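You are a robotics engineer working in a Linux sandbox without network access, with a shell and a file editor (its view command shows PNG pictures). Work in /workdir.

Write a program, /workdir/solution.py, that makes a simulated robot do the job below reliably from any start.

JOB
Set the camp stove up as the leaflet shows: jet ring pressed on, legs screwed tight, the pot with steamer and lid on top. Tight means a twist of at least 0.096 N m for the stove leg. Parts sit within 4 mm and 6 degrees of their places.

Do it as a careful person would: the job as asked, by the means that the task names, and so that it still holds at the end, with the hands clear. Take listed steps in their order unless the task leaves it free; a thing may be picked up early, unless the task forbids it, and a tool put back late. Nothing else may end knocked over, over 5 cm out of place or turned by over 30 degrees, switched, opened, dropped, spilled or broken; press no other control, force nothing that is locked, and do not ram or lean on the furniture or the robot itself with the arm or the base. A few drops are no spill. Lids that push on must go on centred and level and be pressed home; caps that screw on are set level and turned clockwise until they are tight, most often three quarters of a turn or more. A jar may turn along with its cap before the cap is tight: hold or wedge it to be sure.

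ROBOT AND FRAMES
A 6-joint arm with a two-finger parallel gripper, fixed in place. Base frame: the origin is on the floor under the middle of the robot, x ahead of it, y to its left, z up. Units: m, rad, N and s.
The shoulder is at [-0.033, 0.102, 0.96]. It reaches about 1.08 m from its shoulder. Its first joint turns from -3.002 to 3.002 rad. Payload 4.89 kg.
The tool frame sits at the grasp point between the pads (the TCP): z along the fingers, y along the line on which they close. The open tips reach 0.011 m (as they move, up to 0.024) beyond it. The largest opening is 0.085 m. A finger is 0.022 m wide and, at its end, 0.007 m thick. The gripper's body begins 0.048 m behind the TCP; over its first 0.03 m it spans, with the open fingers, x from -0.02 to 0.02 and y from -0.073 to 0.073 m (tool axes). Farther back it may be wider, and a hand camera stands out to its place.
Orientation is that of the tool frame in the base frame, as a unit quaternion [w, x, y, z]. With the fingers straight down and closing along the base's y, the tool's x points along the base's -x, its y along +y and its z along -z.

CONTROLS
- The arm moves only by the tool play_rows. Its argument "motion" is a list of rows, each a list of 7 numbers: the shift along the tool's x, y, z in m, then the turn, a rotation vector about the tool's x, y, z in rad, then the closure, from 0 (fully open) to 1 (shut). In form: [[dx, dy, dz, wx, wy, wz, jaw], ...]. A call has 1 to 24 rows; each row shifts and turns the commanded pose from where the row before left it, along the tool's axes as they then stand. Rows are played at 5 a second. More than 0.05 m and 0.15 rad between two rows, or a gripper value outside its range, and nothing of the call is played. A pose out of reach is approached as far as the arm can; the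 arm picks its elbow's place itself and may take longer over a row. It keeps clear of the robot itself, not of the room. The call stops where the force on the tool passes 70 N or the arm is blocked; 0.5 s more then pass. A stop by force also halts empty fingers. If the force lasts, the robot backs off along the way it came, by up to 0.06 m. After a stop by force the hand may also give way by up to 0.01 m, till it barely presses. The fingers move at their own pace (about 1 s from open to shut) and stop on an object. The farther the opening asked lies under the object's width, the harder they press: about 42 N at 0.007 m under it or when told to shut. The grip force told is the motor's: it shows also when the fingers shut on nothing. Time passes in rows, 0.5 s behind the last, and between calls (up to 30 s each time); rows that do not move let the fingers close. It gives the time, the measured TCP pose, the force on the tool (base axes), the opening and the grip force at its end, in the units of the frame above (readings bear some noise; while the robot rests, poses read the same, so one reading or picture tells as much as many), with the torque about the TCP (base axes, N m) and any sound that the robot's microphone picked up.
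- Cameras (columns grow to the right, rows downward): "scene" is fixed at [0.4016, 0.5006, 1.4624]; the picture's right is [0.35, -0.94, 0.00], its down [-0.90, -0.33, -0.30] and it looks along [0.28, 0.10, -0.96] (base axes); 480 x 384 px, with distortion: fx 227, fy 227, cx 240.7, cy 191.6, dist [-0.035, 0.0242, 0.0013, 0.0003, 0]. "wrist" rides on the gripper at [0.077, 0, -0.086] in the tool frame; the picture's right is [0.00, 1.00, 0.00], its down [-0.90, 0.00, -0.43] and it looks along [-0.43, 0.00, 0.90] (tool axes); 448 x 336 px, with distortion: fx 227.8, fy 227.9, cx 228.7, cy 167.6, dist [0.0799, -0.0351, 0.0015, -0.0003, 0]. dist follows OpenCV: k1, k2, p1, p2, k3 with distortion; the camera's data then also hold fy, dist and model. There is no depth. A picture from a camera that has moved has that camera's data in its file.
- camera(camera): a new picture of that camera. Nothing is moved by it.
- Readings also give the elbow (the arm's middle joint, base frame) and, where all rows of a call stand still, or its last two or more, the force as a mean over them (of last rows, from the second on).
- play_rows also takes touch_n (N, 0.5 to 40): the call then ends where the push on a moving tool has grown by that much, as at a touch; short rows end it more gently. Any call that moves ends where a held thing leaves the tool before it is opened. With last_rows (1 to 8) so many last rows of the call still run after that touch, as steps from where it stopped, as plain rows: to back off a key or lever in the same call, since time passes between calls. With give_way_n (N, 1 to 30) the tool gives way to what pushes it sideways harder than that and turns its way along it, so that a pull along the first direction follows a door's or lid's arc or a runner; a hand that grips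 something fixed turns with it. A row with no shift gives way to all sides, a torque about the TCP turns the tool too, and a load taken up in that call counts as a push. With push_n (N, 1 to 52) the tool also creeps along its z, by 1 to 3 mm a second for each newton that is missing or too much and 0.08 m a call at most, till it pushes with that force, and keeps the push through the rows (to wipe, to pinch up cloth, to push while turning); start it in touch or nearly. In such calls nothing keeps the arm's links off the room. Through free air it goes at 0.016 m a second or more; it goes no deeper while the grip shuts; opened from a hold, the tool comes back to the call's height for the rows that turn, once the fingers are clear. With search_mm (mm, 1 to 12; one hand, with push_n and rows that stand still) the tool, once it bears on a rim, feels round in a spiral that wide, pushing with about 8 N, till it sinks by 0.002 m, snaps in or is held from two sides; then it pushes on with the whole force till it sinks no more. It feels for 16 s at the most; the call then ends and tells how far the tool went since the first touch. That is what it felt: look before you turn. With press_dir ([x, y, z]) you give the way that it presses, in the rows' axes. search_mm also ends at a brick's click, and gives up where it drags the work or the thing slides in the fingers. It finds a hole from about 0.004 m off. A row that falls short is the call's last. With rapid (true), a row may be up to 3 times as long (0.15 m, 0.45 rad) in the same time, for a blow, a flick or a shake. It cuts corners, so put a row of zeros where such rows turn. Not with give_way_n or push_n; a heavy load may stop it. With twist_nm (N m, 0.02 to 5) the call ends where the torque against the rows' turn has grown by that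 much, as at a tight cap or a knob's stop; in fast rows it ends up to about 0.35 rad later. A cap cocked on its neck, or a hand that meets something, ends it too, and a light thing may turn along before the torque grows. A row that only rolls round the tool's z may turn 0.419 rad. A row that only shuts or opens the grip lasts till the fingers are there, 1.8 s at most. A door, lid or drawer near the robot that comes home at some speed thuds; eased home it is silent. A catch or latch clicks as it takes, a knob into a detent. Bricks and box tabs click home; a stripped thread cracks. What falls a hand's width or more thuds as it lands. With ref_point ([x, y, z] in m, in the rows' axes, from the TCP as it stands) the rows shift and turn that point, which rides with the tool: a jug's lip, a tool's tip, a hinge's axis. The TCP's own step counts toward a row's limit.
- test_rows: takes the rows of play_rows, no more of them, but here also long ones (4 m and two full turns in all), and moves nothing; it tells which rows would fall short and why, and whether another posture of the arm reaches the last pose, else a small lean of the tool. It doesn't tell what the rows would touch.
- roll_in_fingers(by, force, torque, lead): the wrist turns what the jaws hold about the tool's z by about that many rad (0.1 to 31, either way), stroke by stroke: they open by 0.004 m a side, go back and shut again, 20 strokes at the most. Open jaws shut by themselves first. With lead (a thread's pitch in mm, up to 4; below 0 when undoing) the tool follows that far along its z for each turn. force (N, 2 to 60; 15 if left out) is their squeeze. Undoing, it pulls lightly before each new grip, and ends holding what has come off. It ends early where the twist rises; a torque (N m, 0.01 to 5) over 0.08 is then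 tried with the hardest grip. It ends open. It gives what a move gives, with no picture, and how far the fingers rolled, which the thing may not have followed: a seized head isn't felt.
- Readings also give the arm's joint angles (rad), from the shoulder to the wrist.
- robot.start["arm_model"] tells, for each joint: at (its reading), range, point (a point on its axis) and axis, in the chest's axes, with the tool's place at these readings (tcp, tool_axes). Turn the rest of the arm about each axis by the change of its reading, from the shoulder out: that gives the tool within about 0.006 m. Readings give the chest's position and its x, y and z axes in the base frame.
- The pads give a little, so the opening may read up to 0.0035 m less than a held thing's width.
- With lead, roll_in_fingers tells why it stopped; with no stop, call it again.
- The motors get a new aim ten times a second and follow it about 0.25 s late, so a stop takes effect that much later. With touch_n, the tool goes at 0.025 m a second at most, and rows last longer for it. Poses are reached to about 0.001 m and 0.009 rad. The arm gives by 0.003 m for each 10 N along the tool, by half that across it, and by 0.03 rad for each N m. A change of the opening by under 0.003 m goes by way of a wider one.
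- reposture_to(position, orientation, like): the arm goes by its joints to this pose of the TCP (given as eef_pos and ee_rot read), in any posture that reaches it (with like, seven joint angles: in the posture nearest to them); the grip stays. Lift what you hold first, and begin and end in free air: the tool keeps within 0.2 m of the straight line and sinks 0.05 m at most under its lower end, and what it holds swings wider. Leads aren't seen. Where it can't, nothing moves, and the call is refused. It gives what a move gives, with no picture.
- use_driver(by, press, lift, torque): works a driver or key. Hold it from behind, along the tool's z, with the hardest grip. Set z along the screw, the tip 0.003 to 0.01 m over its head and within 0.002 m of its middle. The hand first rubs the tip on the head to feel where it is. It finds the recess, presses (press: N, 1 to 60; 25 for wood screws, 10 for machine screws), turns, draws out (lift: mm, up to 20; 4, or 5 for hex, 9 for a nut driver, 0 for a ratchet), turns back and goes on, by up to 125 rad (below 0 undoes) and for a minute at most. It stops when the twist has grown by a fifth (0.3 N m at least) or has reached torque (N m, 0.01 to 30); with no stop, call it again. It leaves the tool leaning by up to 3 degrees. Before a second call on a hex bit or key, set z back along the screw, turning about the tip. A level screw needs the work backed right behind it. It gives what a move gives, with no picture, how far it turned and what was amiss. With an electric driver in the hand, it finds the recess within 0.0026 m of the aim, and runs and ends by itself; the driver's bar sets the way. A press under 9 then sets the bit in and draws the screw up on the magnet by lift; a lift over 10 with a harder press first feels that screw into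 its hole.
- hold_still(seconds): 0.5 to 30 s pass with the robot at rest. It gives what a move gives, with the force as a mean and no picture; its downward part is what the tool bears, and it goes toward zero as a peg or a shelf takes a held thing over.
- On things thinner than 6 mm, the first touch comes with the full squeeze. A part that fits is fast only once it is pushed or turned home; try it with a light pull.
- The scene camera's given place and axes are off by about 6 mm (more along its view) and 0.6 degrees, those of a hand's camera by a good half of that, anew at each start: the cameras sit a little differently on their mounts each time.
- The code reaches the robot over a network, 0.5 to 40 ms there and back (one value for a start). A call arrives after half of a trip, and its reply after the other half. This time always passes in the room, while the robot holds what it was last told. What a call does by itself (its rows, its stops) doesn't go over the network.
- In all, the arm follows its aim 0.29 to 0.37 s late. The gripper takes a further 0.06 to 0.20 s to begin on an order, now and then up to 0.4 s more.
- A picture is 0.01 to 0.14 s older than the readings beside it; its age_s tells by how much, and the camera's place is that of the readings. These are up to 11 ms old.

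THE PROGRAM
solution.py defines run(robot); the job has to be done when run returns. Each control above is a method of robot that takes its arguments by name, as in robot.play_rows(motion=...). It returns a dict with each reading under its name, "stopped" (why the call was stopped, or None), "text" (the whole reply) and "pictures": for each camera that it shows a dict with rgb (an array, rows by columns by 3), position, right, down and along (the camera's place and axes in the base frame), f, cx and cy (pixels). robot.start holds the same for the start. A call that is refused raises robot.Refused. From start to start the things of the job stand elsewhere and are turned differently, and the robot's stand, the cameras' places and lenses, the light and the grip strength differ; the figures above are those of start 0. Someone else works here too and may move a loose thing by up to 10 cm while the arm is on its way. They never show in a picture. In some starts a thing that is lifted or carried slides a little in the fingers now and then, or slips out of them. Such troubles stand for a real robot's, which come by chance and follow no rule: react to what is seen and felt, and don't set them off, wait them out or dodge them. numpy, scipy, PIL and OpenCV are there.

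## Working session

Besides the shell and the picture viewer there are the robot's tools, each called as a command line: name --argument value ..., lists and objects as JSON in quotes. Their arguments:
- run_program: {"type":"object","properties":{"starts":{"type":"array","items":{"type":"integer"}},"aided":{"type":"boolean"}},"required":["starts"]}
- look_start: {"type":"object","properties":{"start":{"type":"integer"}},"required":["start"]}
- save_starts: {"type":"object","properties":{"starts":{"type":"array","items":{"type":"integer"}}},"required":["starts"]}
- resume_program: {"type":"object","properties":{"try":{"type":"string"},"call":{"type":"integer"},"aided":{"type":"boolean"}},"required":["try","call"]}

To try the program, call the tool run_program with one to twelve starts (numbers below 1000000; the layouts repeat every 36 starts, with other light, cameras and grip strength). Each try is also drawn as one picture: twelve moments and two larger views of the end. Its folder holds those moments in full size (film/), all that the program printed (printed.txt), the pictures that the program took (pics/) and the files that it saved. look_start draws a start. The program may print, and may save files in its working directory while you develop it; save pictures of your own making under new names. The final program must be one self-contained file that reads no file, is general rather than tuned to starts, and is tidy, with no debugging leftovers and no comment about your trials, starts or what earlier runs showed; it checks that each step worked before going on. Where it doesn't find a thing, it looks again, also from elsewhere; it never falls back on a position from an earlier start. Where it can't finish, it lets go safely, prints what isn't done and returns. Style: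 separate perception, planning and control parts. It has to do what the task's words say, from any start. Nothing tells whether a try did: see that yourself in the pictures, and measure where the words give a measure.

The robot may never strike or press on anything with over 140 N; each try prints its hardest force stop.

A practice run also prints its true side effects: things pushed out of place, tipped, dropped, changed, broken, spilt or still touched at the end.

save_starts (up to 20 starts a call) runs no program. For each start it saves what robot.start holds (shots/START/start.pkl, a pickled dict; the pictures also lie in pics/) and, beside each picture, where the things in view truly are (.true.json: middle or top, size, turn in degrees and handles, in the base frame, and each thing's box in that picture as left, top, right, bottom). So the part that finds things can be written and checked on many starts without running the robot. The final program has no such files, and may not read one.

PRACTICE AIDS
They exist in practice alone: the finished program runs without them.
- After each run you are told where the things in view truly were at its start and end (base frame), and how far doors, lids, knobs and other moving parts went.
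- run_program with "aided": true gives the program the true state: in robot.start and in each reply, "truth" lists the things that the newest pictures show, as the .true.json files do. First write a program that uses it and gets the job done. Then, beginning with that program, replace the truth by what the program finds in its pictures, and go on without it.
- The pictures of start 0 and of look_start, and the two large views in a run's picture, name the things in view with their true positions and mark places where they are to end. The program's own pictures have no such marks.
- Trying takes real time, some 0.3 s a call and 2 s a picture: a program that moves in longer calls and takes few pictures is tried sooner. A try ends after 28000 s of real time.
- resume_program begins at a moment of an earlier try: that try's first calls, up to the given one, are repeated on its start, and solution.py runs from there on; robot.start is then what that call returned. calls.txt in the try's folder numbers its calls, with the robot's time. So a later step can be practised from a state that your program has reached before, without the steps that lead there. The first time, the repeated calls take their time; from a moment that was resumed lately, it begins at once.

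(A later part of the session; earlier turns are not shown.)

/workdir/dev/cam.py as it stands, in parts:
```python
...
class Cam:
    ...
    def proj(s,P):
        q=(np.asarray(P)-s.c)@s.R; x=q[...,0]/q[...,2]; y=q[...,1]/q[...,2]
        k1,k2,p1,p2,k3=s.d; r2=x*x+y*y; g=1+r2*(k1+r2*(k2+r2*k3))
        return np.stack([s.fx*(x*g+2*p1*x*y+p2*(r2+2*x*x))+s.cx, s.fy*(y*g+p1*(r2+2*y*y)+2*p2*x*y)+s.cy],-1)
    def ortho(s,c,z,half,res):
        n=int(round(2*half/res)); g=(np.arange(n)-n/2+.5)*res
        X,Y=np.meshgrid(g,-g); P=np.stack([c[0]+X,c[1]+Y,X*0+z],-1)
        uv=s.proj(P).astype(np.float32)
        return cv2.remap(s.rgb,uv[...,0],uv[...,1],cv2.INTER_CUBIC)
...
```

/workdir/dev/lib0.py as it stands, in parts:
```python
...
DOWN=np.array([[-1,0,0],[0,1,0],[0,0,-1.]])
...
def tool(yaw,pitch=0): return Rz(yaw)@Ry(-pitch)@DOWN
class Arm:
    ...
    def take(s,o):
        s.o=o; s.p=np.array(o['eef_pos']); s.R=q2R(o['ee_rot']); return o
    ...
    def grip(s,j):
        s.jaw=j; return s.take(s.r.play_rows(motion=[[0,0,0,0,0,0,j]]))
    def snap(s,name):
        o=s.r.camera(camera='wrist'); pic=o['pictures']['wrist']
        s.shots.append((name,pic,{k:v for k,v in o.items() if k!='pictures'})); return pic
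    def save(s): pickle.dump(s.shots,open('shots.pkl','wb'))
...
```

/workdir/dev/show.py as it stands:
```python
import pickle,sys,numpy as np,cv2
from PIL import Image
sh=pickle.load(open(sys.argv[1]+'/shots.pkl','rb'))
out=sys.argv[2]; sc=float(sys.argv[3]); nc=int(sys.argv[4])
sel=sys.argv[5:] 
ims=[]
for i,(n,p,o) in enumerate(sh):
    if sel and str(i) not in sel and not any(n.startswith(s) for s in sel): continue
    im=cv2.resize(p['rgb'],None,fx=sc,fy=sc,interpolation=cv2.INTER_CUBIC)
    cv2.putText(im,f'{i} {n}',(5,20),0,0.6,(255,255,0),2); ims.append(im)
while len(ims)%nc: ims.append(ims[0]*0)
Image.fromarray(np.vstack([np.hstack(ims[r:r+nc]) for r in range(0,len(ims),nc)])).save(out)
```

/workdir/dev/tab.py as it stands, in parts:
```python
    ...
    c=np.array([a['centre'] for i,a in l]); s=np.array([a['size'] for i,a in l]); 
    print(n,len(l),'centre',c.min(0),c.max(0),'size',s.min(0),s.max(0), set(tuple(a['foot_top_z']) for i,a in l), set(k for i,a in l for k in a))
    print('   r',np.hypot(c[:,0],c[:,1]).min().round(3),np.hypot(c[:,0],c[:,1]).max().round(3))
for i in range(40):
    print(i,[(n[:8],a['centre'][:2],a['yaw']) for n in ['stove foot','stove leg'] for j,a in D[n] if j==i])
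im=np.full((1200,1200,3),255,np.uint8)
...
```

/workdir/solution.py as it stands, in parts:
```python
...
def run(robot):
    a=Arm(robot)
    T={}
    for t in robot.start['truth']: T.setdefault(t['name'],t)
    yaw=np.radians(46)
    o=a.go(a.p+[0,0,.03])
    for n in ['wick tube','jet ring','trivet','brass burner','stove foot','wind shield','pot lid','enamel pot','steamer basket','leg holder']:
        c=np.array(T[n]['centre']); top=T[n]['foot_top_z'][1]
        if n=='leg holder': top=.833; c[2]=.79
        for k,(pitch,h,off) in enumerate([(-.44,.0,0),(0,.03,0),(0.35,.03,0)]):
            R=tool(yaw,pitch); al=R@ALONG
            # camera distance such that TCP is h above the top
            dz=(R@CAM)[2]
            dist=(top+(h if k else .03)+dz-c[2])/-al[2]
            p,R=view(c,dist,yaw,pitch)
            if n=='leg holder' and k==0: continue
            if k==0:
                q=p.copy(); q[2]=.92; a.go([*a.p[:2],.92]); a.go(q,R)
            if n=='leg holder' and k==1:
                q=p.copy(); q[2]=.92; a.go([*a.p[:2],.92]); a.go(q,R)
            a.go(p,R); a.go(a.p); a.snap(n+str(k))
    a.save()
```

View /workdir/runs/005_start9/film.png

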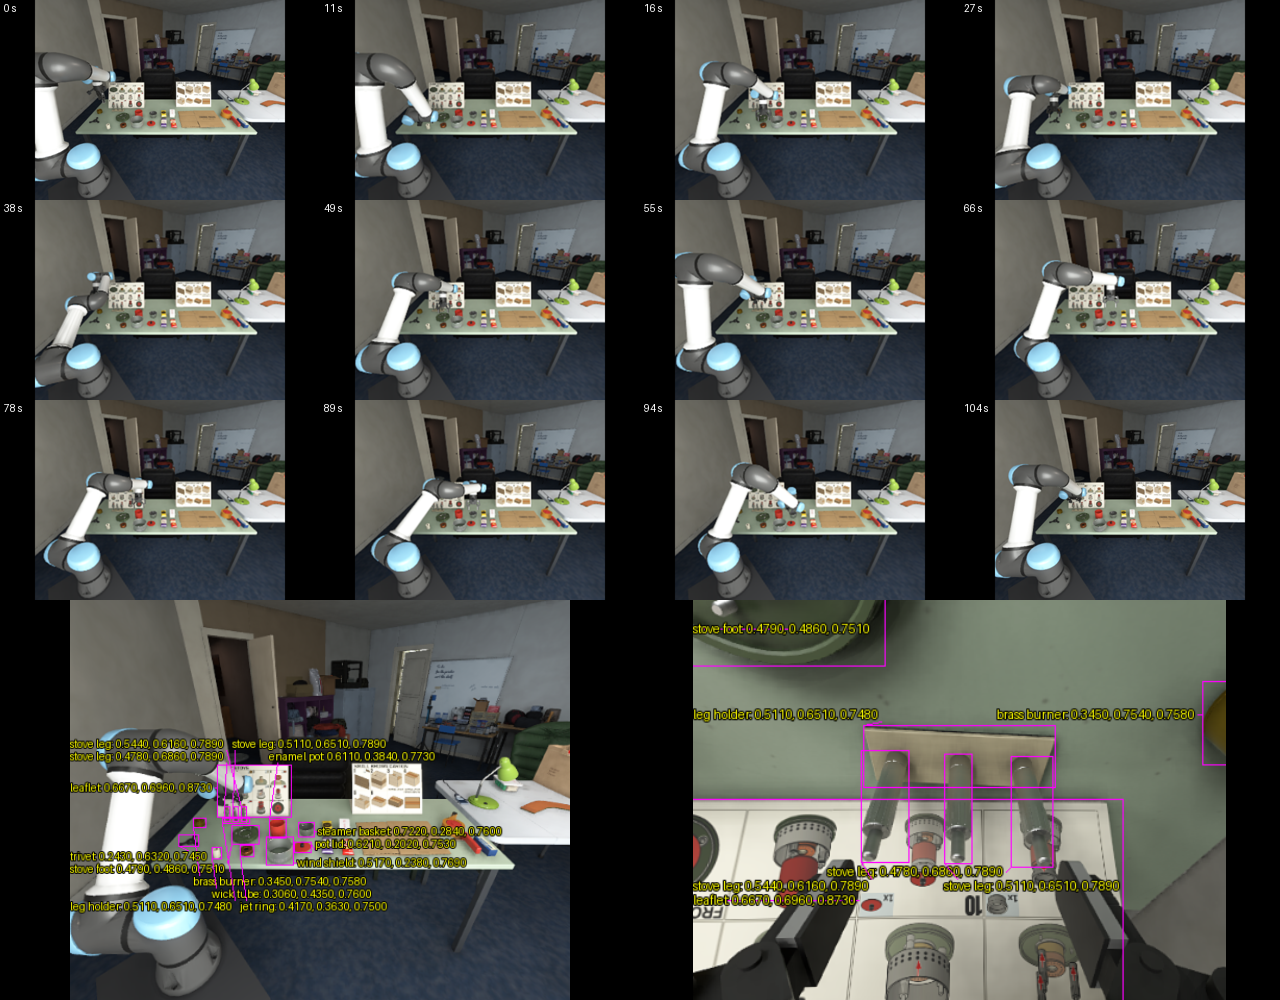

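```bash
cd /workdir; cat > dev/meas.py <<'E'
import sys; sys.path.insert(0,'dev')
from cam import *
from scipy.optimize import least_squares
from scipy.ndimage import map_coordinates, gaussian_filter
from PIL import Image
sh=pickle.load(open('runs/005_start9/shots.pkl','rb'))
T={t['name']:t for t in sh[-1][2]['truth']}
for n,p,o in sh:
    for t in o['truth']: T[t['name']]=t
def edges(cam,c,r,z,win=4,n=72):
    a=np.arange(n)*2*np.pi/n; P=np.c_[c[0]+r*np.cos(a),c[1]+r*np.sin(a),np.full(n,z)]
    P2=np.c_[c[0]+r*np.cos(a+.01),c[1]+r*np.sin(a+.01),np.full(n,z)]
    uv=cam.proj(P); t=cam.proj(P2)-uv; t/=np.linalg.norm(t,axis=1)[:,None]; nn=np.c_[t[:,1],-t[:,0]]
    s=np.arange(-win-1,win+1.01,.25); q=uv[:,None]+nn[:,None]*s[None,:,None]
    im=cam.rgb.astype(float)
    pr=np.stack([map_coordinates(gaussian_filter(im[...,k],.6),[q[...,1],q[...,0]],order=1) for k in range(3)],-1)
    g=np.linalg.norm(pr[:,8:]-pr[:,:-8],axis=-1); ss=s[4:-4]
    k=g.argmax(1); ok=(g.max(1)>15)&(k>0)&(k<len(ss)-1)&(uv[:,0]>8)&(uv[:,0]<440)&(uv[:,1]>8)&(uv[:,1]<328)
    return a[ok],(uv+nn*ss[k][:,None])[ok],nn[ok]
C={'wick tube':[(.014,.78),(.0075,.78)],'jet ring':[(.026,.76),(.0095,.76)],'stove foot':[(.061,.757)],'pot lid':[(.036,.749)],'enamel pot':[(.036,.806)],'steamer basket':[(.036,.78)],'wind shield':[(.056,.798)],'trivet':[(.0165,.75),(.009,.75)]}
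names=list(C); x0=[0]*6
for n in names:
    x0+=T[n]['centre'][:2]
    for r,z in C[n]: x0+=[r,z]
x=np.array(x0,float)
def unpack(x):
    i=6;o={}
    for n in names:
        k=len(C[n]); o[n]=(x[i:i+2],x[i+2:i+2+2*k].reshape(-1,2)); i+=2+2*k
    return o
for it,win in enumerate([6,5,4,3,2,2]):
    U=unpack(x); E=[]
    for nm,p,o in sh:
        n=nm[:-1]
        if n not in C: continue
        cam=Cam(p,x[:6])
        for j,(r,z) in enumerate(U[n][1]): E.append((n,j,p,*edges(cam,U[n][0],r,z,win)))
    def f(x):
        U=unpack(x); out=[]
        for n,j,p,a,uv,nn in E:
            c=U[n][0]; r,z=U[n][1][j]
            out.append(((Cam(p,x[:6]).proj(np.c_[c[0]+r*np.cos(a),c[1]+r*np.sin(a),np.full(len(a),z)])-uv)*nn).sum(1))
        for n in names:
            out.append((U[n][0]-T[n]['centre'][:2])/.0003*3*(n not in('trivet',)))
            if n not in('stove foot','pot lid'): out.append((U[n][1][:,1]-T[n]['foot_top_z'][1])/.0003*3)
        return np.concatenate(out)
    r=least_squares(f,x,loss='soft_l1',f_scale=.5,x_scale=.001); x=r.x
    print(np.round(x[:6]*1000,1),np.median(abs(r.fun)))
for n,(c,rz) in unpack(x).items(): print(n,np.round((c-T[n]['centre'][:2])*1000,1),np.round(rz*1000,1).tolist())
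np.save('dev/corr9.npy',x[:6])
E
python3 dev/meas.py
```

```text
[ 2.3 -2.   2.5  2.7 -7.5 18.8] 1.3636497039891204
[ 2.4 -2.9  2.9  4.9 -1.9 17.5] 0.8242901061133167
[ 1.5 -3.8  3.   3.5  8.9 20. ] 0.6101962736072095
[ 1.1 -3.7  3.9  4.4 12.1 14.5] 0.5082823209184236
[ 2.  -3.5  3.6  5.4  5.4 14.3] 0.39195186943244187
[ 3.  -3.8  2.3  4.2 -0.6 12.6] 0.3634859867162124
wick tube [-3. -0.] [[12.7, 779.9], [9.2, 780.0]]
jet ring [ 1.1 -0.1] [[28.4, 760.0], [10.6, 759.4]]
stove foot [-0.  -0.8] [[62.7, 756.0]]
pot lid [ 1.3 -0.2] [[40.7, 748.6]]
enamel pot [-0.4  0.1] [[38.2, 806.4]]
steamer basket [-3.1  0.1] [[36.1, 780.6]]
wind shield [1.  0.2] [[58.3, 798.2]]
trivet [-5.8 -1.9] [[15.3, 750.0], [7.2, 750.0]]
```

```bash
cd /workdir; cat > dev/orth.py <<'E'
import sys; sys.path.insert(0,'dev')
from cam import *
from PIL import Image
sh=pickle.load(open('runs/005_start9/shots.pkl','rb'))
T={}
for n,p,o in sh:
    for t in o['truth']: T[t['name']]=t
ims=[]
for n,z in [('wick tube',.78),('jet ring',.76),('brass burner',.776),('trivet',.75),('stove foot',.757),('pot lid',.749),('enamel pot',.806),('steamer basket',.78),('wind shield',.798)]:
    row=[]
    for nm,p,o in sh:
        if nm[:-1]!=n or nm[-1]=='2': continue
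        half=T[n]['size'][0]*.62; res=2*half/300
        im=Cam(p).ortho(T[n]['centre'],z,half,res)
        im=(255*(im/255.)**.6).astype(np.uint8)
        for k in np.arange(-.07,.071,.01):
            u=int(round(149.5+k/res)); cv2.line(im,(u,145),(u,155),(255,255,0),1); cv2.line(im,(145,u),(155,u),(255,255,0),1)
        ims.append(im)
Image.fromarray(np.vstack([np.hstack(ims[i:i+6]) for i in (0,6,12)])).save('v/a.png')
E
python3 dev/orth.py
```

```text
(no output)
```

View /workdir/v/a.png

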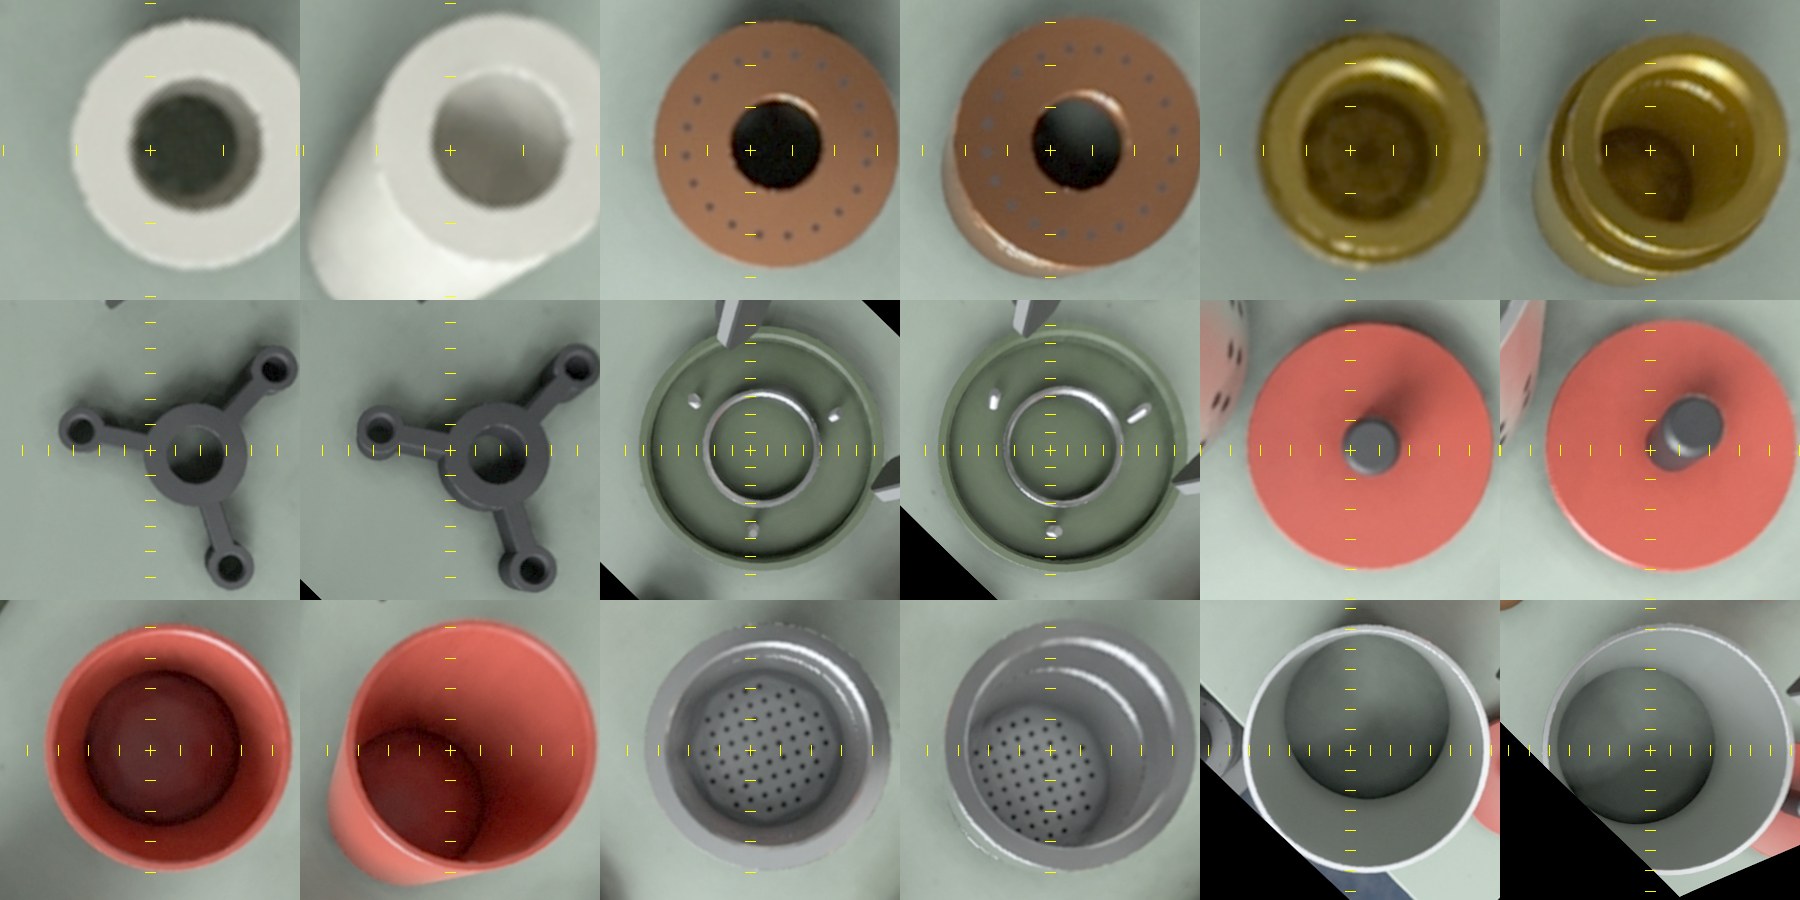

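```bash
cd /workdir; python3 - <<'E'
s=open('dev/meas.py').read()
import re
s=re.sub(r"C=\{.*\n","C={'wick tube':[(.0165,.78),(.009,.78)],'jet ring':[(.0285,.76),(.011,.757)],'stove foot':[(.062,.757),(.033,.757),(.03,.757)],'pot lid':[(.0405,.749),(.009,.767)],'enamel pot':[(.0395,.806)],'steamer basket':[(.0395,.78)],'wind shield':[(.06,.798),(.057,.798)],'trivet':[(.020,.75),(.011,.75)]}\n",s)
s=s.replace("x0=[0]*6","x0=[.003,-.004,.002,0,0,0]").replace("    x0+=T[n]['centre'][:2]","    x0+=T[n]['centre'][:2] if n!='trivet' else [.254,.630]").replace("[6,5,4,3,2,2]","[4,3,2,2,1.5,1.5]")
open('dev/meas.py','w').write(s)
E
python3 dev/meas.py; sed -i "s/im=Cam(p).ortho/im=Cam(p,np.load('dev\/corr9.npy')).ortho/" dev/orth.py; python3 dev/orth.py
```

```text
[ 2.6 -4.9  1.3 -0.7  7.3  0.2] 0.39175904790730004
[ 3.6 -5.3  1.  -2.5  1.2  4. ] 0.3402388131078088
[ 3.8 -5.3  0.7 -1.9 -0.1  4.5] 0.2789261797983843
[ 4.1 -5.3  0.7 -1.4 -2.1  5.4] 0.2708847834486069
[ 4.3 -5.   0.6  0.1 -2.9  5.1] 0.26796300962880815
[ 4.4 -5.   0.5  0.7 -3.7  5.9] 0.25588986316585466
wick tube [-0.1 -0.4] [[16.6, 780.2], [9.0, 779.8]]
jet ring [0.  0.2] [[28.8, 760.0], [10.8, 759.3]]
stove foot [ 0.1 -0.2] [[62.8, 755.7], [32.8, 758.4], [29.3, 757.6]]
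pot lid [0.4 0.1] [[41.3, 748.2], [8.9, 765.0]]
enamel pot [-0.1 -0.1] [[40.0, 806.0]]
steamer basket [-0.3  0.3] [[40.0, 780.1]]
wind shield [0.2 0.1] [[59.3, 798.3], [59.3, 798.3]]
trivet [11.7 -3.5] [[20.4, 749.5], [11.1, 749.6]]
```

View /workdir/v/a.png

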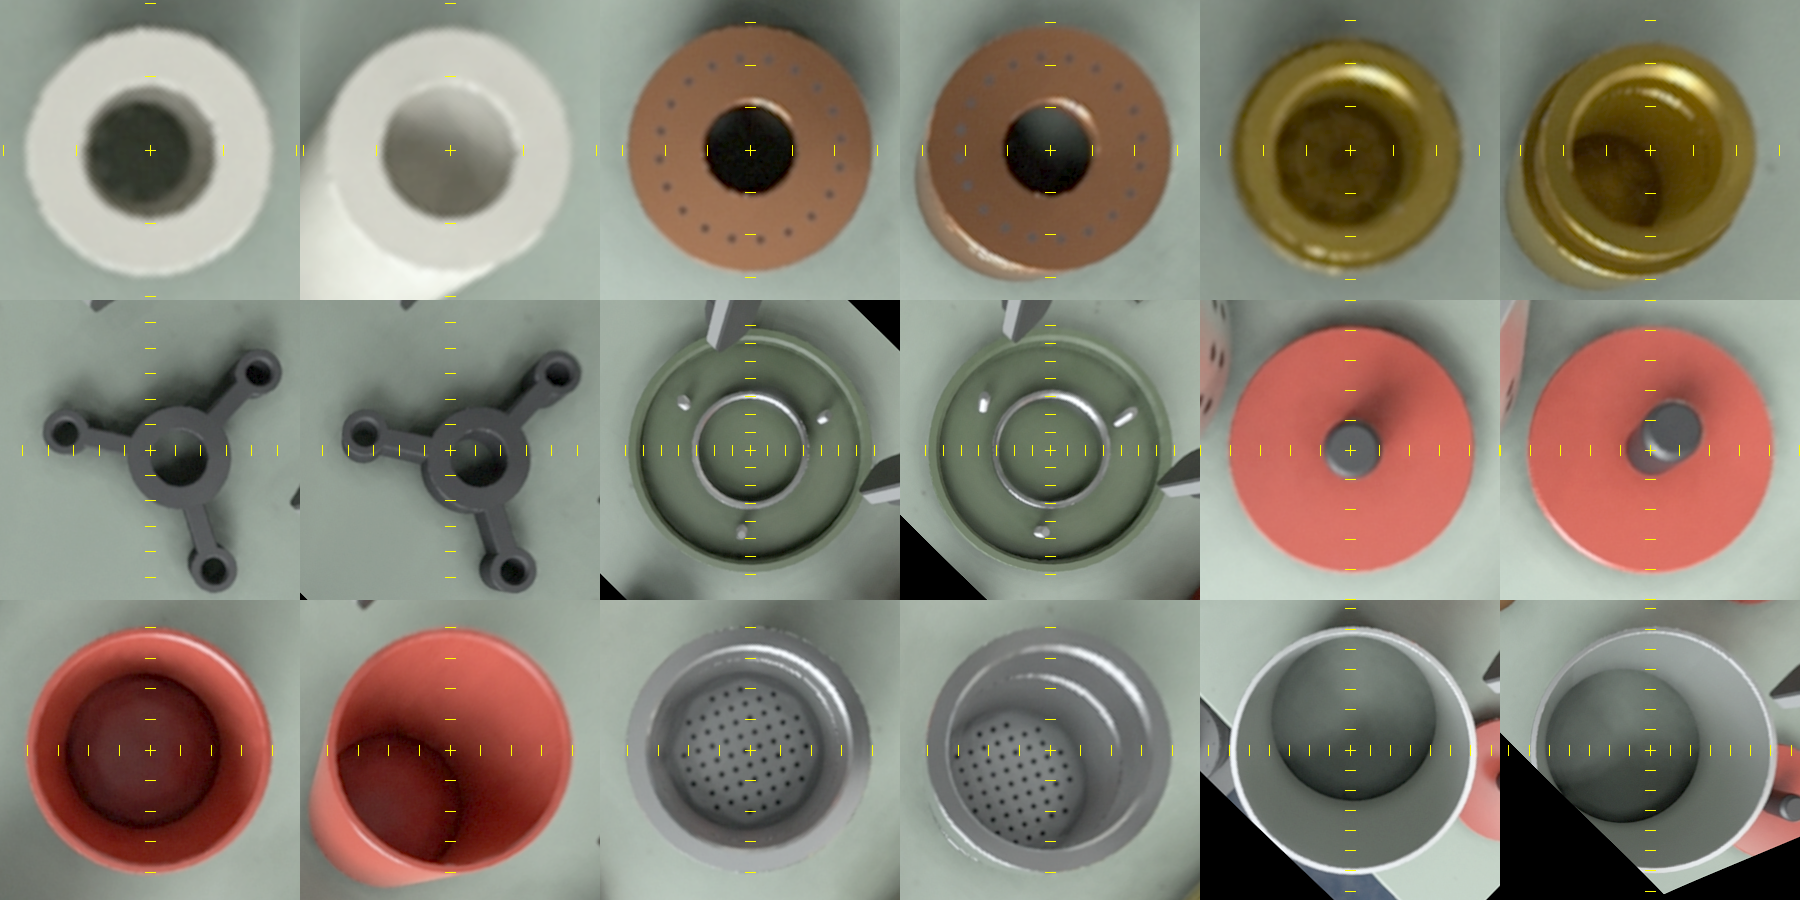

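```bash
cd /workdir; cat dev/lib0.py > solution.py; cat >> solution.py <<'E'
np.set_printoptions(suppress=True,precision=2,linewidth=200)
def run(robot):
    a=Arm(robot)
    pc=a.p.copy(); Rc=DOWN.copy()
    yaw=np.radians(46)
    def rep(tag):
        print(tag,'%.1f'%a.o['clock'],(a.p-pc)*1000,Rot.from_matrix(a.R@Rc.T).as_rotvec()*1000,a.o['wrist_force'],a.o['width'])
    rng=np.random.default_rng(0)
    for k in range(8):
        p=np.array([.45,.45,.92])+rng.uniform(-1,1,3)*[.08,.08,.04]; R=tool(yaw+rng.uniform(-1,1))
        rows=a.rows(p,R,p0=pc,R0=Rc); pc,Rc=p,R
        a.take(robot.play_rows(motion=rows)); rep('move')
        a.take(robot.play_rows(motion=[[0]*7])); rep('  zero')
        a.take(robot.hold_still(seconds=1)); rep('  hold')
        a.take(robot.play_rows(motion=[[0]*7])); rep('  zero')
    for k in range(6):
        p=pc+[.0005,0,0]; rows=a.rows(p,Rc,p0=pc,R0=Rc); pc=p
        a.take(robot.play_rows(motion=rows)); rep('small')
    for j in [.1,.2,.4,.6,.8,.9,1,0]:
        a.grip(j); print(j,a.o['width'],a.o['gripper_force'],a.o['clock']); a.snap('j%g'%j)
    o=robot.test_rows(motion=[[-.8,0,0,0,0,0,0]]); print(o)
    o=robot.hold_still(seconds=1); print(o['text'])
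    a.save()
E
```

```text
(no output)
```

run_program --starts '[9]'

```text
start 9: the program ran to its end; ended at 61 s after 56 calls; force stops 0; side effects: none; picture: runs/006_start9/film.png
truly, at the start (base frame, m): stove foot middle [0.479, 0.486, 0.751], turned 55.0 degrees; brass burner middle [0.345, 0.754, 0.758], turned -42.0 degrees; wick tube middle [0.306, 0.435, 0.76], turned -43.0 degrees; wind shield middle [0.527, 0.293, 0.769], turned -45.0 degrees; trivet middle [0.243, 0.632, 0.745], turned 78.0 degrees; enamel pot middle [0.611, 0.384, 0.773], turned 133.0 degrees; steamer basket middle [0.722, 0.284, 0.76], turned -71.0 degrees; pot lid middle [0.621, 0.202, 0.753], turned -35.0 degrees; jet ring middle [0.417, 0.363, 0.75], turned -137.0 degrees; stove leg middle [0.478, 0.686, 0.789], turned -47.0 degrees; stove leg middle [0.511, 0.651, 0.789], turned -47.0 degrees; stove leg middle [0.544, 0.616, 0.789], turned -47.0 degrees; leg holder middle [0.511, 0.651, 0.748], turned -47.0 degrees; leaflet middle [0.667, 0.696, 0.873], turned -44.0 degrees
truly, at the end (base frame, m): stove foot middle [0.479, 0.486, 0.751], turned 55.0 degrees; brass burner middle [0.345, 0.754, 0.758], turned -42.0 degrees; wick tube middle [0.306, 0.435, 0.76], turned -43.0 degrees; wind shield middle [0.527, 0.293, 0.769], turned -45.0 degrees; trivet middle [0.243, 0.632, 0.745], turned 78.0 degrees; enamel pot middle [0.611, 0.384, 0.773], turned 133.0 degrees; steamer basket middle [0.722, 0.284, 0.76], turned -71.0 degrees; pot lid middle [0.621, 0.202, 0.753], turned -35.0 degrees; jet ring middle [0.417, 0.363, 0.75], turned -137.0 degrees; stove leg middle [0.478, 0.686, 0.789], turned -47.0 degrees; stove leg middle [0.511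, 0.651, 0.789], turned -47.0 degrees; stove leg middle [0.544, 0.616, 0.789], turned -47.0 degrees; leg holder middle [0.511, 0.651, 0.748], turned -47.0 degrees; leaflet middle [0.667, 0.696, 0.873], turned -44.0 degrees
0.2] 0.0853
  zero 25.7 [ 0.69  0.57 -1.68] [ 0.64 -1.9  -0.93] [1.0, 0.2, 0.2] 0.0853
  hold 27.3 [ 0.69  0.57 -1.68] [ 0.64 -1.9  -0.93] [0.1, 0.4, 0.0] 0.0853
  zero 28.1 [ 0.69  0.57 -1.68] [ 0.64 -1.9  -0.93] [0.9, -0.2, 0.0] 0.0853
move 29.6 [-0.23  0.21  1.65] [ 6.54 -3.03  3.85] [0.1, 0.6, -0.5] 0.0853
  zero 30.4 [0.17 0.41 1.55] [4.45 0.38 2.81] [1.1, 0.0, -0.2] 0.0853
  hold 31.9 [0.17 0.41 1.55] [4.45 0.38 2.81] [0.0, 0.5, 0.1] 0.0853
  zero 32.8 [0.17 0.41 1.55] [4.45 0.38 2.81] [0.4, -0.1, -1.0] 0.0853
move 34.4 [-1.36  0.41  0.02] [2.54 3.09 1.67] [0.3, 0.3, 0.8] 0.0853
  zero 35.3 [-1.56  0.41  0.12] [ 5.63  0.55 -1.14] [0.2, 0.2, 0.2] 0.0853
  hold 36.8 [-1.56  0.41  0.12] [ 5.63  0.55 -1.14] [0.3, -0.6, -0.3] 0.0853
  zero 37.7 [-1.56  0.41  0.12] [ 5.63  0.55 -1.14] [0.1, 0.0, -0.1] 0.0853
move 40.1 [-0.09  0.03 -0.48] [-3.83 -1.15 -0.46] [-0.2, 0.0, 0.0] 0.0853
  zero 41.0 [ 0.01 -0.17 -0.28] [-3.83 -1.15  1.45] [0.0, -0.6, 0.5] 0.0853
  hold 42.5 [ 0.01 -0.17 -0.28] [-3.83 -1.15  1.45] [-1.3, 0.4, -0.1] 0.0853
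  zero 43.4 [ 0.01 -0.07 -0.28] [-3.83 -1.15  1.45] [-0.8, -0.2, -0.1] 0.0853
small 44.2 [-0.49 -0.17 -0.28] [-3.83 -1.15  1.45] [-0.5, -0.2, 0.5] 0.0853
small 45.0 [ 0.61  0.03 -0.48] [-3.83 -1.15  1.45] [0.2, 0.6, -0.1] 0.0853
small 45.9 [ 0.11  0.03 -0.48] [-3.83 -1.15  1.45] [0.6, -0.1, 0.6] 0.0853
small 46.7 [-0.39  0.03 -0.48] [-3.83 -1.15  1.45] [0.9, 0.2, 0.5] 0.0853
small 47.6 [ 0.41 -0.07 -0.38] [-3.83 -1.15  1.45] [-0.9, 0.3, 0.8] 0.0853
small 48.4 [-0.09 -0.07 -0.38] [-3.83 -1.15  1.45] [-0.2, 0.6, 0.1] 0.0853
0.1 0.0772 0.0 49.5
0.2 0.0683 0.0 50.8
0.4 0.0512 0.0 52.1
0.6 0.0343 0.1 53.3
0.8 0.0171 0.0 54.6
0.9 0.0084 0.2 55.7
1 0.0 31.8 56.8
0 0.0854 0.0 58.9
{'stopped': None, 'text': 'would fall short: row 1 (row 1: joint 3 at its end (1 is at the shoulder); short by 0.529 m and 0.0 rad; no clear posture reaches the last pose from here)', 'would fall short': 'row 1 (row 1: joint 3 at its end (1 is at the shoulder); short by 0.529 m and 0.0 rad; no clear posture reaches the last pose from here)', 'pictures': {}}
clock: 60.5
eef_pos: [0.4826, 0.474, 0.9347]
ee_rot: [0.0, -0.287, 0.958, -0.002]
wrist_force: [-0.6, -1.0, 0.3]
mean force: [-0.02, -0.07, 0.05]
wrist_torque: [0.02, 0.01, -0.02]
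width: 0.0854
gripper_force: 0.1
joint angles: [0.632, 0.41, 0.0, 1.618, 2.026, 1.574, 0.049]
elbow: [0.1924, 0.1056, 1.3514]
chest position: [-0.0001, -0.0001, 0.96]
chest axes: [[1.0, 0.0, 0.0], [0.0, 1.0, 0.0], [0.0, 0.0, 1.0]]
```

```bash
cd /workdir; head -22 runs/006_start9/printed.txt; python3 dev/show.py runs/006_start9 v/a.png 1 4
```

```text
move 2.5 [-0.41  0.33  0.62] [ 3.99 -0.33  1.96] [0.1, 0.5, 0.2] 0.0853
  zero 4.2 [ 0.29 -0.37  0.52] [ 3.99 -0.33  1.96] [-0.2, 0.1, -0.1] 0.0853
  hold 5.8 [ 0.29 -0.37  0.52] [ 3.99 -0.33  1.96] [0.4, -0.1, 0.2] 0.0853
  zero 6.6 [ 0.29 -0.37  0.52] [ 3.99 -0.33  1.96] [-0.9, -0.1, -0.4] 0.0853
move 9.4 [-0.62 -0.54  0.47] [-5.59  0.87  5.16] [1.1, 0.4, 0.1] 0.0853
  zero 10.3 [-0.62 -0.74  0.57] [-5.59  0.87  3.55] [-0.1, -0.6, -0.2] 0.0853
  hold 11.8 [-0.62 -0.74  0.57] [-5.59  0.87  3.55] [-0.4, -0.6, -0.5] 0.0853
  zero 12.7 [-0.62 -0.74  0.57] [-5.59  0.87  3.55] [-0.6, 0.0, -0.1] 0.0853
move 15.5 [-0.58 -0.31 -0.87] [-0.57 -5.97 -4.68] [0.3, 0.6, -0.7] 0.0853
  zero 16.4 [-0.58 -0.21 -0.97] [ 1.42 -6.17 -2.69] [-0.4, 0.7, 0.9] 0.0853
  hold 17.9 [-0.58 -0.21 -0.97] [-0.57 -5.97 -2.69] [0.5, -0.2, 0.0] 0.0853
  zero 18.8 [-0.58 -0.21 -0.97] [ 1.42 -6.17 -2.69] [0.3, -0.3, -0.6] 0.0853
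move 20.2 [0.62 0.83 0.63] [ 2.3  -3.83 -2.  ] [1.0, -0.9, 0.3] 0.0853
  zero 21.1 [0.52 1.63 0.33] [-1.69 -4.14 -3.99] [0.6, 0.3, -0.2] 0.0853
  hold 22.6 [0.52 1.63 0.33] [-1.69 -4.14 -3.99] [-0.3, 0.8, -0.3] 0.0853
  zero 23.4 [0.52 1.63 0.33] [-1.69 -4.14 -3.99] [0.2, -0.1, 0.5] 0.0853
move 24.9 [ 0.69  0.87 -1.88] [-2.53  1.26  0.97] [-0.1, -0.2, 0.2] 0.0853
  zero 25.7 [ 0.69  0.57 -1.68] [ 0.64 -1.9  -0.93] [1.0, 0.2, 0.2] 0.0853
  hold 27.3 [ 0.69  0.57 -1.68] [ 0.64 -1.9  -0.93] [0.1, 0.4, 0.0] 0.0853
  zero 28.1 [ 0.69  0.57 -1.68] [ 0.64 -1.9  -0.93] [0.9, -0.2, 0.0] 0.0853
move 29.6 [-0.23  0.21  1.65] [ 6.54 -3.03  3.85] [0.1, 0.6, -0.5] 0.0853
  zero 30.4 [0.17 0.41 1.55] [4.45 0.38 2.81] [1.1, 0.0, -0.2] 0.0853
```

View /workdir/v/a.png

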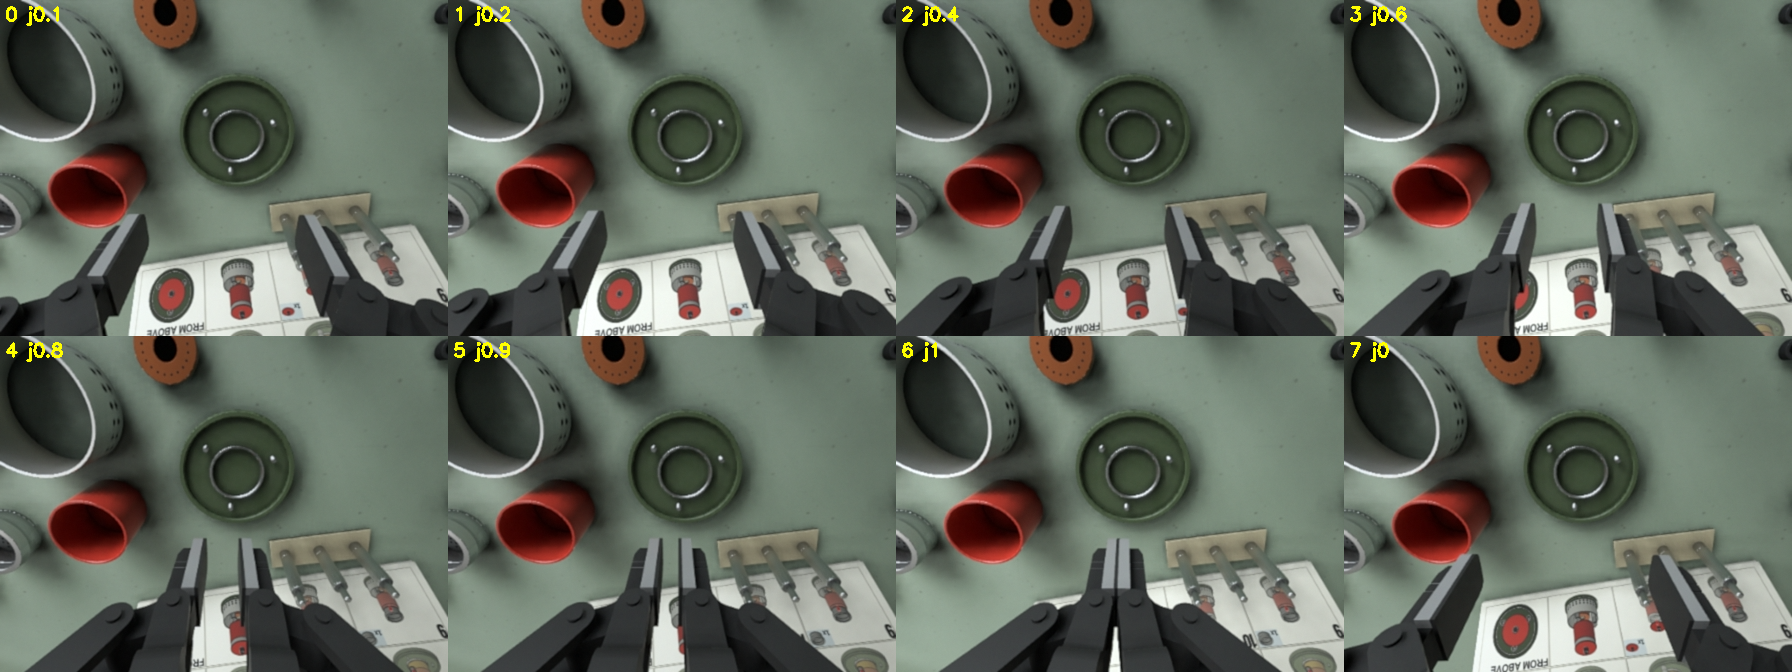

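```bash
cd /workdir; cat > dev/lib1.py <<'E'
import numpy as np, pickle, time
from scipy.spatial.transform import Rotation as Rot
np.set_printoptions(suppress=True,precision=2,linewidth=200)
def q2R(q): return Rot.from_quat([q[1],q[2],q[3],q[0]]).as_matrix()
DOWN=np.array([[-1,0,0],[0,1,0],[0,0,-1.]])
def Rz(a): return Rot.from_rotvec([0,0,a]).as_matrix()
def Ry(a): return Rot.from_rotvec([0,a,0]).as_matrix()
def tool(yaw,pitch=0): return Rz(yaw)@Ry(-pitch)@DOWN
def tip(w): return .0105+np.sqrt(.05715**2-(w/2-.0049)**2)-.04304
class Arm:
    def __init__(s,robot):
        s.r=robot; s.T={}; s.take(robot.start); s.jaw=0; s.shots=[]; s.pc=s.p.copy(); s.Rc=s.R.copy()
    def take(s,o):
        s.o=o; s.p=np.array(o['eef_pos']); s.R=q2R(o['ee_rot']); s.tr(o); return o
    def tr(s,o):
        L=[t for t in o.get('truth',[]) if t['name']=='stove leg']
        for t in o.get('truth',[]): s.T[t['name']]=t
        if L: s.legs=L
    def rows(s,p,R,step=.045,ang=.14):
        p0=s.pc; R0=s.Rc
        rv=Rot.from_matrix(R0.T@R).as_rotvec(); d=np.array(p)-p0
        n=max(1,int(np.ceil(max(np.linalg.norm(d)/step,np.linalg.norm(rv)/ang))))
        out=[];Rc=R0
        for i in range(n):
            out.append([*(Rc.T@d/n),*(rv/n),s.jaw]); Rc=Rc@Rot.from_rotvec(rv/n).as_matrix()
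        return [[float(v) for v in r] for r in out]
    def sync(s): s.pc,s.Rc=s.p.copy(),s.R.copy()
    def go(s,p,R=None,step=.045,**k):
        R=s.Rc if R is None else R
        rows=s.rows(p,R,step); s.pc=np.array(p,float); s.Rc=R
        while rows:
            o=s.take(s.r.play_rows(motion=rows[:24],**k)); rows=rows[24:]
            if o['stopped']: print('  STOP',o['stopped']); s.sync(); break
        return o
    def fine(s,p,R=None,tol=.0005):
        R=s.Rc if R is None else R; p=np.array(p); s.go(p,R)
        for i in range(5):
            e=p-s.p
            print('   fine',e*1000,Rot.from_matrix(s.R@R.T).as_rotvec()*1000)
            if np.linalg.norm(e[:2])<tol: break
            s.go(s.pc+e*.8)
    def grip(s,w):
        s.jaw=float(np.clip(1-w/.0853,0,1)); return s.take(s.r.play_rows(motion=[[0,0,0,0,0,0,s.jaw]]))
    def snap(s,name):
        o=s.r.camera(camera='wrist'); pic=o['pictures']['wrist']; s.tr(o)
        s.shots.append((name,pic,{**{k:v for k,v in s.o.items() if k!='pictures'},'truth':o.get('truth')})); return pic
    def rep(s,tag,*names):
        o=s.o; extra={k:v for k,v in o.items() if k not in ('stopped','text','clock','eef_pos','ee_rot','wrist_force','wrist_torque','width','gripper_force','joint angles','elbow',"joints allow a turn about the tool's z of",'chest position','chest axes','truth','pictures')}
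        print(tag,o['clock'],s.p*1000,'F',o['wrist_force'],o['wrist_torque'],'w',o['width'],o['gripper_force'],extra)
        for n in names:
            for t in (s.legs if n=='stove leg' else [s.T[n]]): print('      ',n,t['centre'],t['yaw'],t['tilt'],t['foot_top_z'])
    def save(s): pickle.dump(s.shots,open('shots.pkl','wb'))
E
cat dev/lib1.py > solution.py; cat >> solution.py <<'E'
Z=.74
def run(robot):
    a=Arm(robot)
    try: job(a,robot)
    finally: a.save()
def pick(a,n,c,tipz,w,wopen,yaw):
    a.go([*a.pc[:2],.93]); a.go([*c[:2],.93],tool(yaw)); a.grip(wopen)
    z=Z+tipz+tip(w)
    a.fine([*c[:2],z+.035]); a.snap('pre '+n)
    a.go(a.pc-[0,0,.035],touch_n=8); a.rep('down')
    a.grip(0); a.rep('grip',n)
    a.go(a.pc+[0,0,.03],step=.015); a.go([*a.pc[:2],.93]); a.take(a.r.hold_still(seconds=.6)); a.snap('held '+n); a.rep('held',n)
    return z
def job(a,robot):
    yaw=np.radians(46); T=a.T
    F=np.array(T['stove foot']['centre'][:2])
    n='brass burner'
    z=pick(a,n,T[n]['centre'],.014,.056,.075,yaw)
    a.go([*F,.93]); a.fine([*F,z+.028]); a.snap('over '+n); a.rep('over',n)
    a.go(a.pc-[0,0,.03],touch_n=3,step=.004); a.snap('set '+n); a.rep('touch',n,'stove foot')
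    a.take(robot.hold_still(seconds=.6)); a.rep('hold')
    a.grip(.07); a.go([*a.pc[:2],.85]); a.snap('done '+n); a.rep('done',n,'stove foot')
    n='wick tube'
    z=pick(a,n,T[n]['centre'],.030,.033,.055,yaw)
    B=np.array(T['brass burner']['centre'][:2])
    a.go([*B,.93]); a.fine([*B,z+.055]); a.snap('over '+n); a.rep('over',n)
    a.go(a.pc-[0,0,.05],touch_n=3,step=.004); a.snap('set '+n); a.rep('touch',n,'stove foot')
    a.take(robot.hold_still(seconds=.6)); a.rep('hold')
    a.grip(.05); a.go([*a.pc[:2],.86]); a.snap('done '+n); a.rep('done',n,'brass burner')
    n='jet ring'
    z=pick(a,n,T[n]['centre'],.004,.057,.075,yaw)
    B=np.array(T['brass burner']['centre'][:2])
    a.go([*B,.93]); a.fine([*B,z+.065]); a.snap('over '+n); a.rep('over',n)
    a.go(a.pc-[0,0,.04],touch_n=3,step=.004); a.snap('set '+n); a.rep('touch',n,'stove foot')
    for k in range(14):
        a.go(a.pc-[0,0,.001]); a.rep('press')
        if a.o['wrist_force'][2]>38: break
    a.snap('pressed'); a.rep('pressed',n,'brass burner')
    a.grip(.07); a.go([*a.pc[:2],.87]); a.snap('done '+n); a.rep('done',n,'brass burner')
    n='stove leg'
    fy=np.radians(T['stove foot']['yaw'])+np.pi/2
    S=np.array(T['stove foot']['centre'][:2])+.046*np.array([np.cos(fy),np.sin(fy)])
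    z=pick(a,n,a.legs[1]['centre'],.005+.05,.016,.036,yaw)
    a.go([*S,.93]); a.fine([*S,z+.024]); a.snap('over '+n); a.rep('over',n)
    a.go(a.pc-[0,0,.03],touch_n=3,step=.003); a.snap('set '+n); a.rep('touch',n,'stove foot')
    a.take(robot.hold_still(seconds=.6)); a.rep('hold')
E
```

```text
(no output)
```

run_program --starts '[9]' --aided true

```text
start 9: the program ran to its end; ended at 109 s after 107 calls; force stops 0; side effects: cs leg1 is still touched; picture: runs/007_start9/film.png
truly, at the start (base frame, m): stove foot middle [0.479, 0.486, 0.751], turned 55.0 degrees; brass burner middle [0.345, 0.754, 0.758], turned -42.0 degrees; wick tube middle [0.306, 0.435, 0.76], turned -43.0 degrees; wind shield middle [0.527, 0.293, 0.769], turned -45.0 degrees; trivet middle [0.243, 0.632, 0.745], turned 78.0 degrees; enamel pot middle [0.611, 0.384, 0.773], turned 133.0 degrees; steamer basket middle [0.722, 0.284, 0.76], turned -71.0 degrees; pot lid middle [0.621, 0.202, 0.753], turned -35.0 degrees; jet ring middle [0.417, 0.363, 0.75], turned -137.0 degrees; stove leg middle [0.478, 0.686, 0.789], turned -47.0 degrees; stove leg middle [0.511, 0.651, 0.789], turned -47.0 degrees; stove leg middle [0.544, 0.616, 0.789], turned -47.0 degrees; leg holder middle [0.511, 0.651, 0.748], turned -47.0 degrees; leaflet middle [0.667, 0.696, 0.873], turned -44.0 degrees
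truly, at the end (base frame, m): stove foot middle [0.479, 0.486, 0.751], turned 55.0 degrees; brass burner middle [0.479, 0.487, 0.77], turned -37.0 degrees; wick tube middle [0.249, 0.516, 0.76], turned -46.0 degrees; wind shield middle [0.527, 0.293, 0.769], turned -45.0 degrees; trivet middle [0.243, 0.632, 0.745], turned 78.0 degrees; enamel pot middle [0.611, 0.384, 0.773], turned 133.0 degrees; steamer basket middle [0.722, 0.284, 0.76], turned -71.0 degrees; pot lid middle [0.621, 0.202, 0.753], turned -35.0 degrees; jet ring middle [0.479, 0.487, 0.79], turned -137.0 degrees; stove leg middle [0.441, 0.514, 0.807], turned -47.0 degrees; stove leg middle [0.544, 0.616, 0.789], turned -47.0 degrees; leg holder middle [0.511, 0.651, 0.748], turned -47.0 degrees; leaflet middle [0.667, 0.696, 0.873], turned -44.0 degrees
87.  803.3] F [-2.7, -1.8, 22.3] [-0.02, 0.02, 0.07] w 0.0569 38.5 {}
press 86.7 [479.7 487.  802.1] F [-2.6, -1.9, 22.4] [-0.03, 0.02, 0.08] w 0.0569 39.3 {}
pressed 86.7 [479.7 487.  802.1] F [-2.6, -1.9, 22.4] [-0.03, 0.02, 0.08] w 0.0569 39.3 {}
       jet ring [0.479, 0.487, 0.79] -137.0 0 [0.78, 0.8]
       brass burner [0.479, 0.487, 0.77] -37.0 0 [0.752, 0.788]
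done 90.3 [479.2 486.5 869.8] F [0.5, 0.8, 0.0] [-0.02, 0.01, -0.01] w 0.07 0.1 {}
       jet ring [0.479, 0.487, 0.79] -137.0 0 [0.78, 0.8]
       brass burner [0.479, 0.487, 0.77] -37.0 0 [0.752, 0.788]
   fine [ 0.6  -0.6   2.23] [-1.56  3.68 -6.19]
   fine [-0.2   0.1  -1.37] [-0.78  1.84 -6.19]
down 98.2 [510.8 651.7 820. ] F [0.1, 0.3, 0.8] [0.01, 0.0, 0.01] w 0.0361 0.1 {}
grip 99.7 [510.8 651.7 820.2] F [-0.5, -0.5, 0.7] [0.0, -0.01, -0.04] w 0.0161 39.4 {'mean force': [0.05, 0.2, 0.19]}
       stove leg [0.478, 0.686, 0.789] -47.0 0 [0.745, 0.833]
       stove leg [0.51, 0.651, 0.789] -47.0 1 [0.745, 0.833]
       stove leg [0.544, 0.616, 0.789] -47.0 0 [0.745, 0.833]
held 103.1 [511.4 650.8 928.8] F [-0.4, 0.0, -0.6] [0.0, -0.03, -0.02] w 0.0161 40.2 {'mean force': [-0.05, -0.31, -0.99]}
       stove leg [0.478, 0.686, 0.789] -47.0 0 [0.745, 0.833]
       stove leg [0.511, 0.65, 0.898] -47.0 1 [0.854, 0.942]
       stove leg [0.544, 0.616, 0.789] -47.0 0 [0.745, 0.833]
   fine [-0.08  2.78 -2.47] [-1.56  3.68 -6.19]
   fine [ 0.12 -0.02 -0.17] [-1.56  3.68 -6.19]
over 106.5 [441.2 512.4 843.7] F [-0.2, 0.0, 0.8] [0.03, -0.01, 0.0] w 0.0161 39.8 {}
       stove leg [0.478, 0.686, 0.789] -47.0 0 [0.745, 0.833]
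       stove leg [0.441, 0.512, 0.813] -47.0 1 [0.769, 0.857]
       stove leg [0.544, 0.616, 0.789] -47.0 0 [0.745, 0.833]
  STOP stopped in row 4: the force on the tool changed by as much as was asked; the commanded pose now lies on the row's line, as far along as the tool got
touch 107.9 [441.3 514.4 837.7] F [0.0, 0.6, -0.4] [0.02, 0.01, -0.01] w 0.0161 39.9 {'stopped in row 4': "the force on the tool changed by as much as was asked; the commanded pose now lies on the row's line, as far along as the tool got"}
       stove leg [0.478, 0.686, 0.789] -47.0 0 [0.745, 0.833]
       stove leg [0.441, 0.514, 0.807] -47.0 1 [0.763, 0.851]
       stove leg [0.544, 0.616, 0.789] -47.0 0 [0.745, 0.833]
       stove foot [0.479, 0.486, 0.751] 55.0 0 [0.74, 0.763]
hold 109.1 [441.3 514.5 837.6] F [0.4, -0.3, -0.4] [-0.05, -0.02, 0.02] w 0.0161 39.8 {'mean force': [0.27, -0.29, -0.31]}
```

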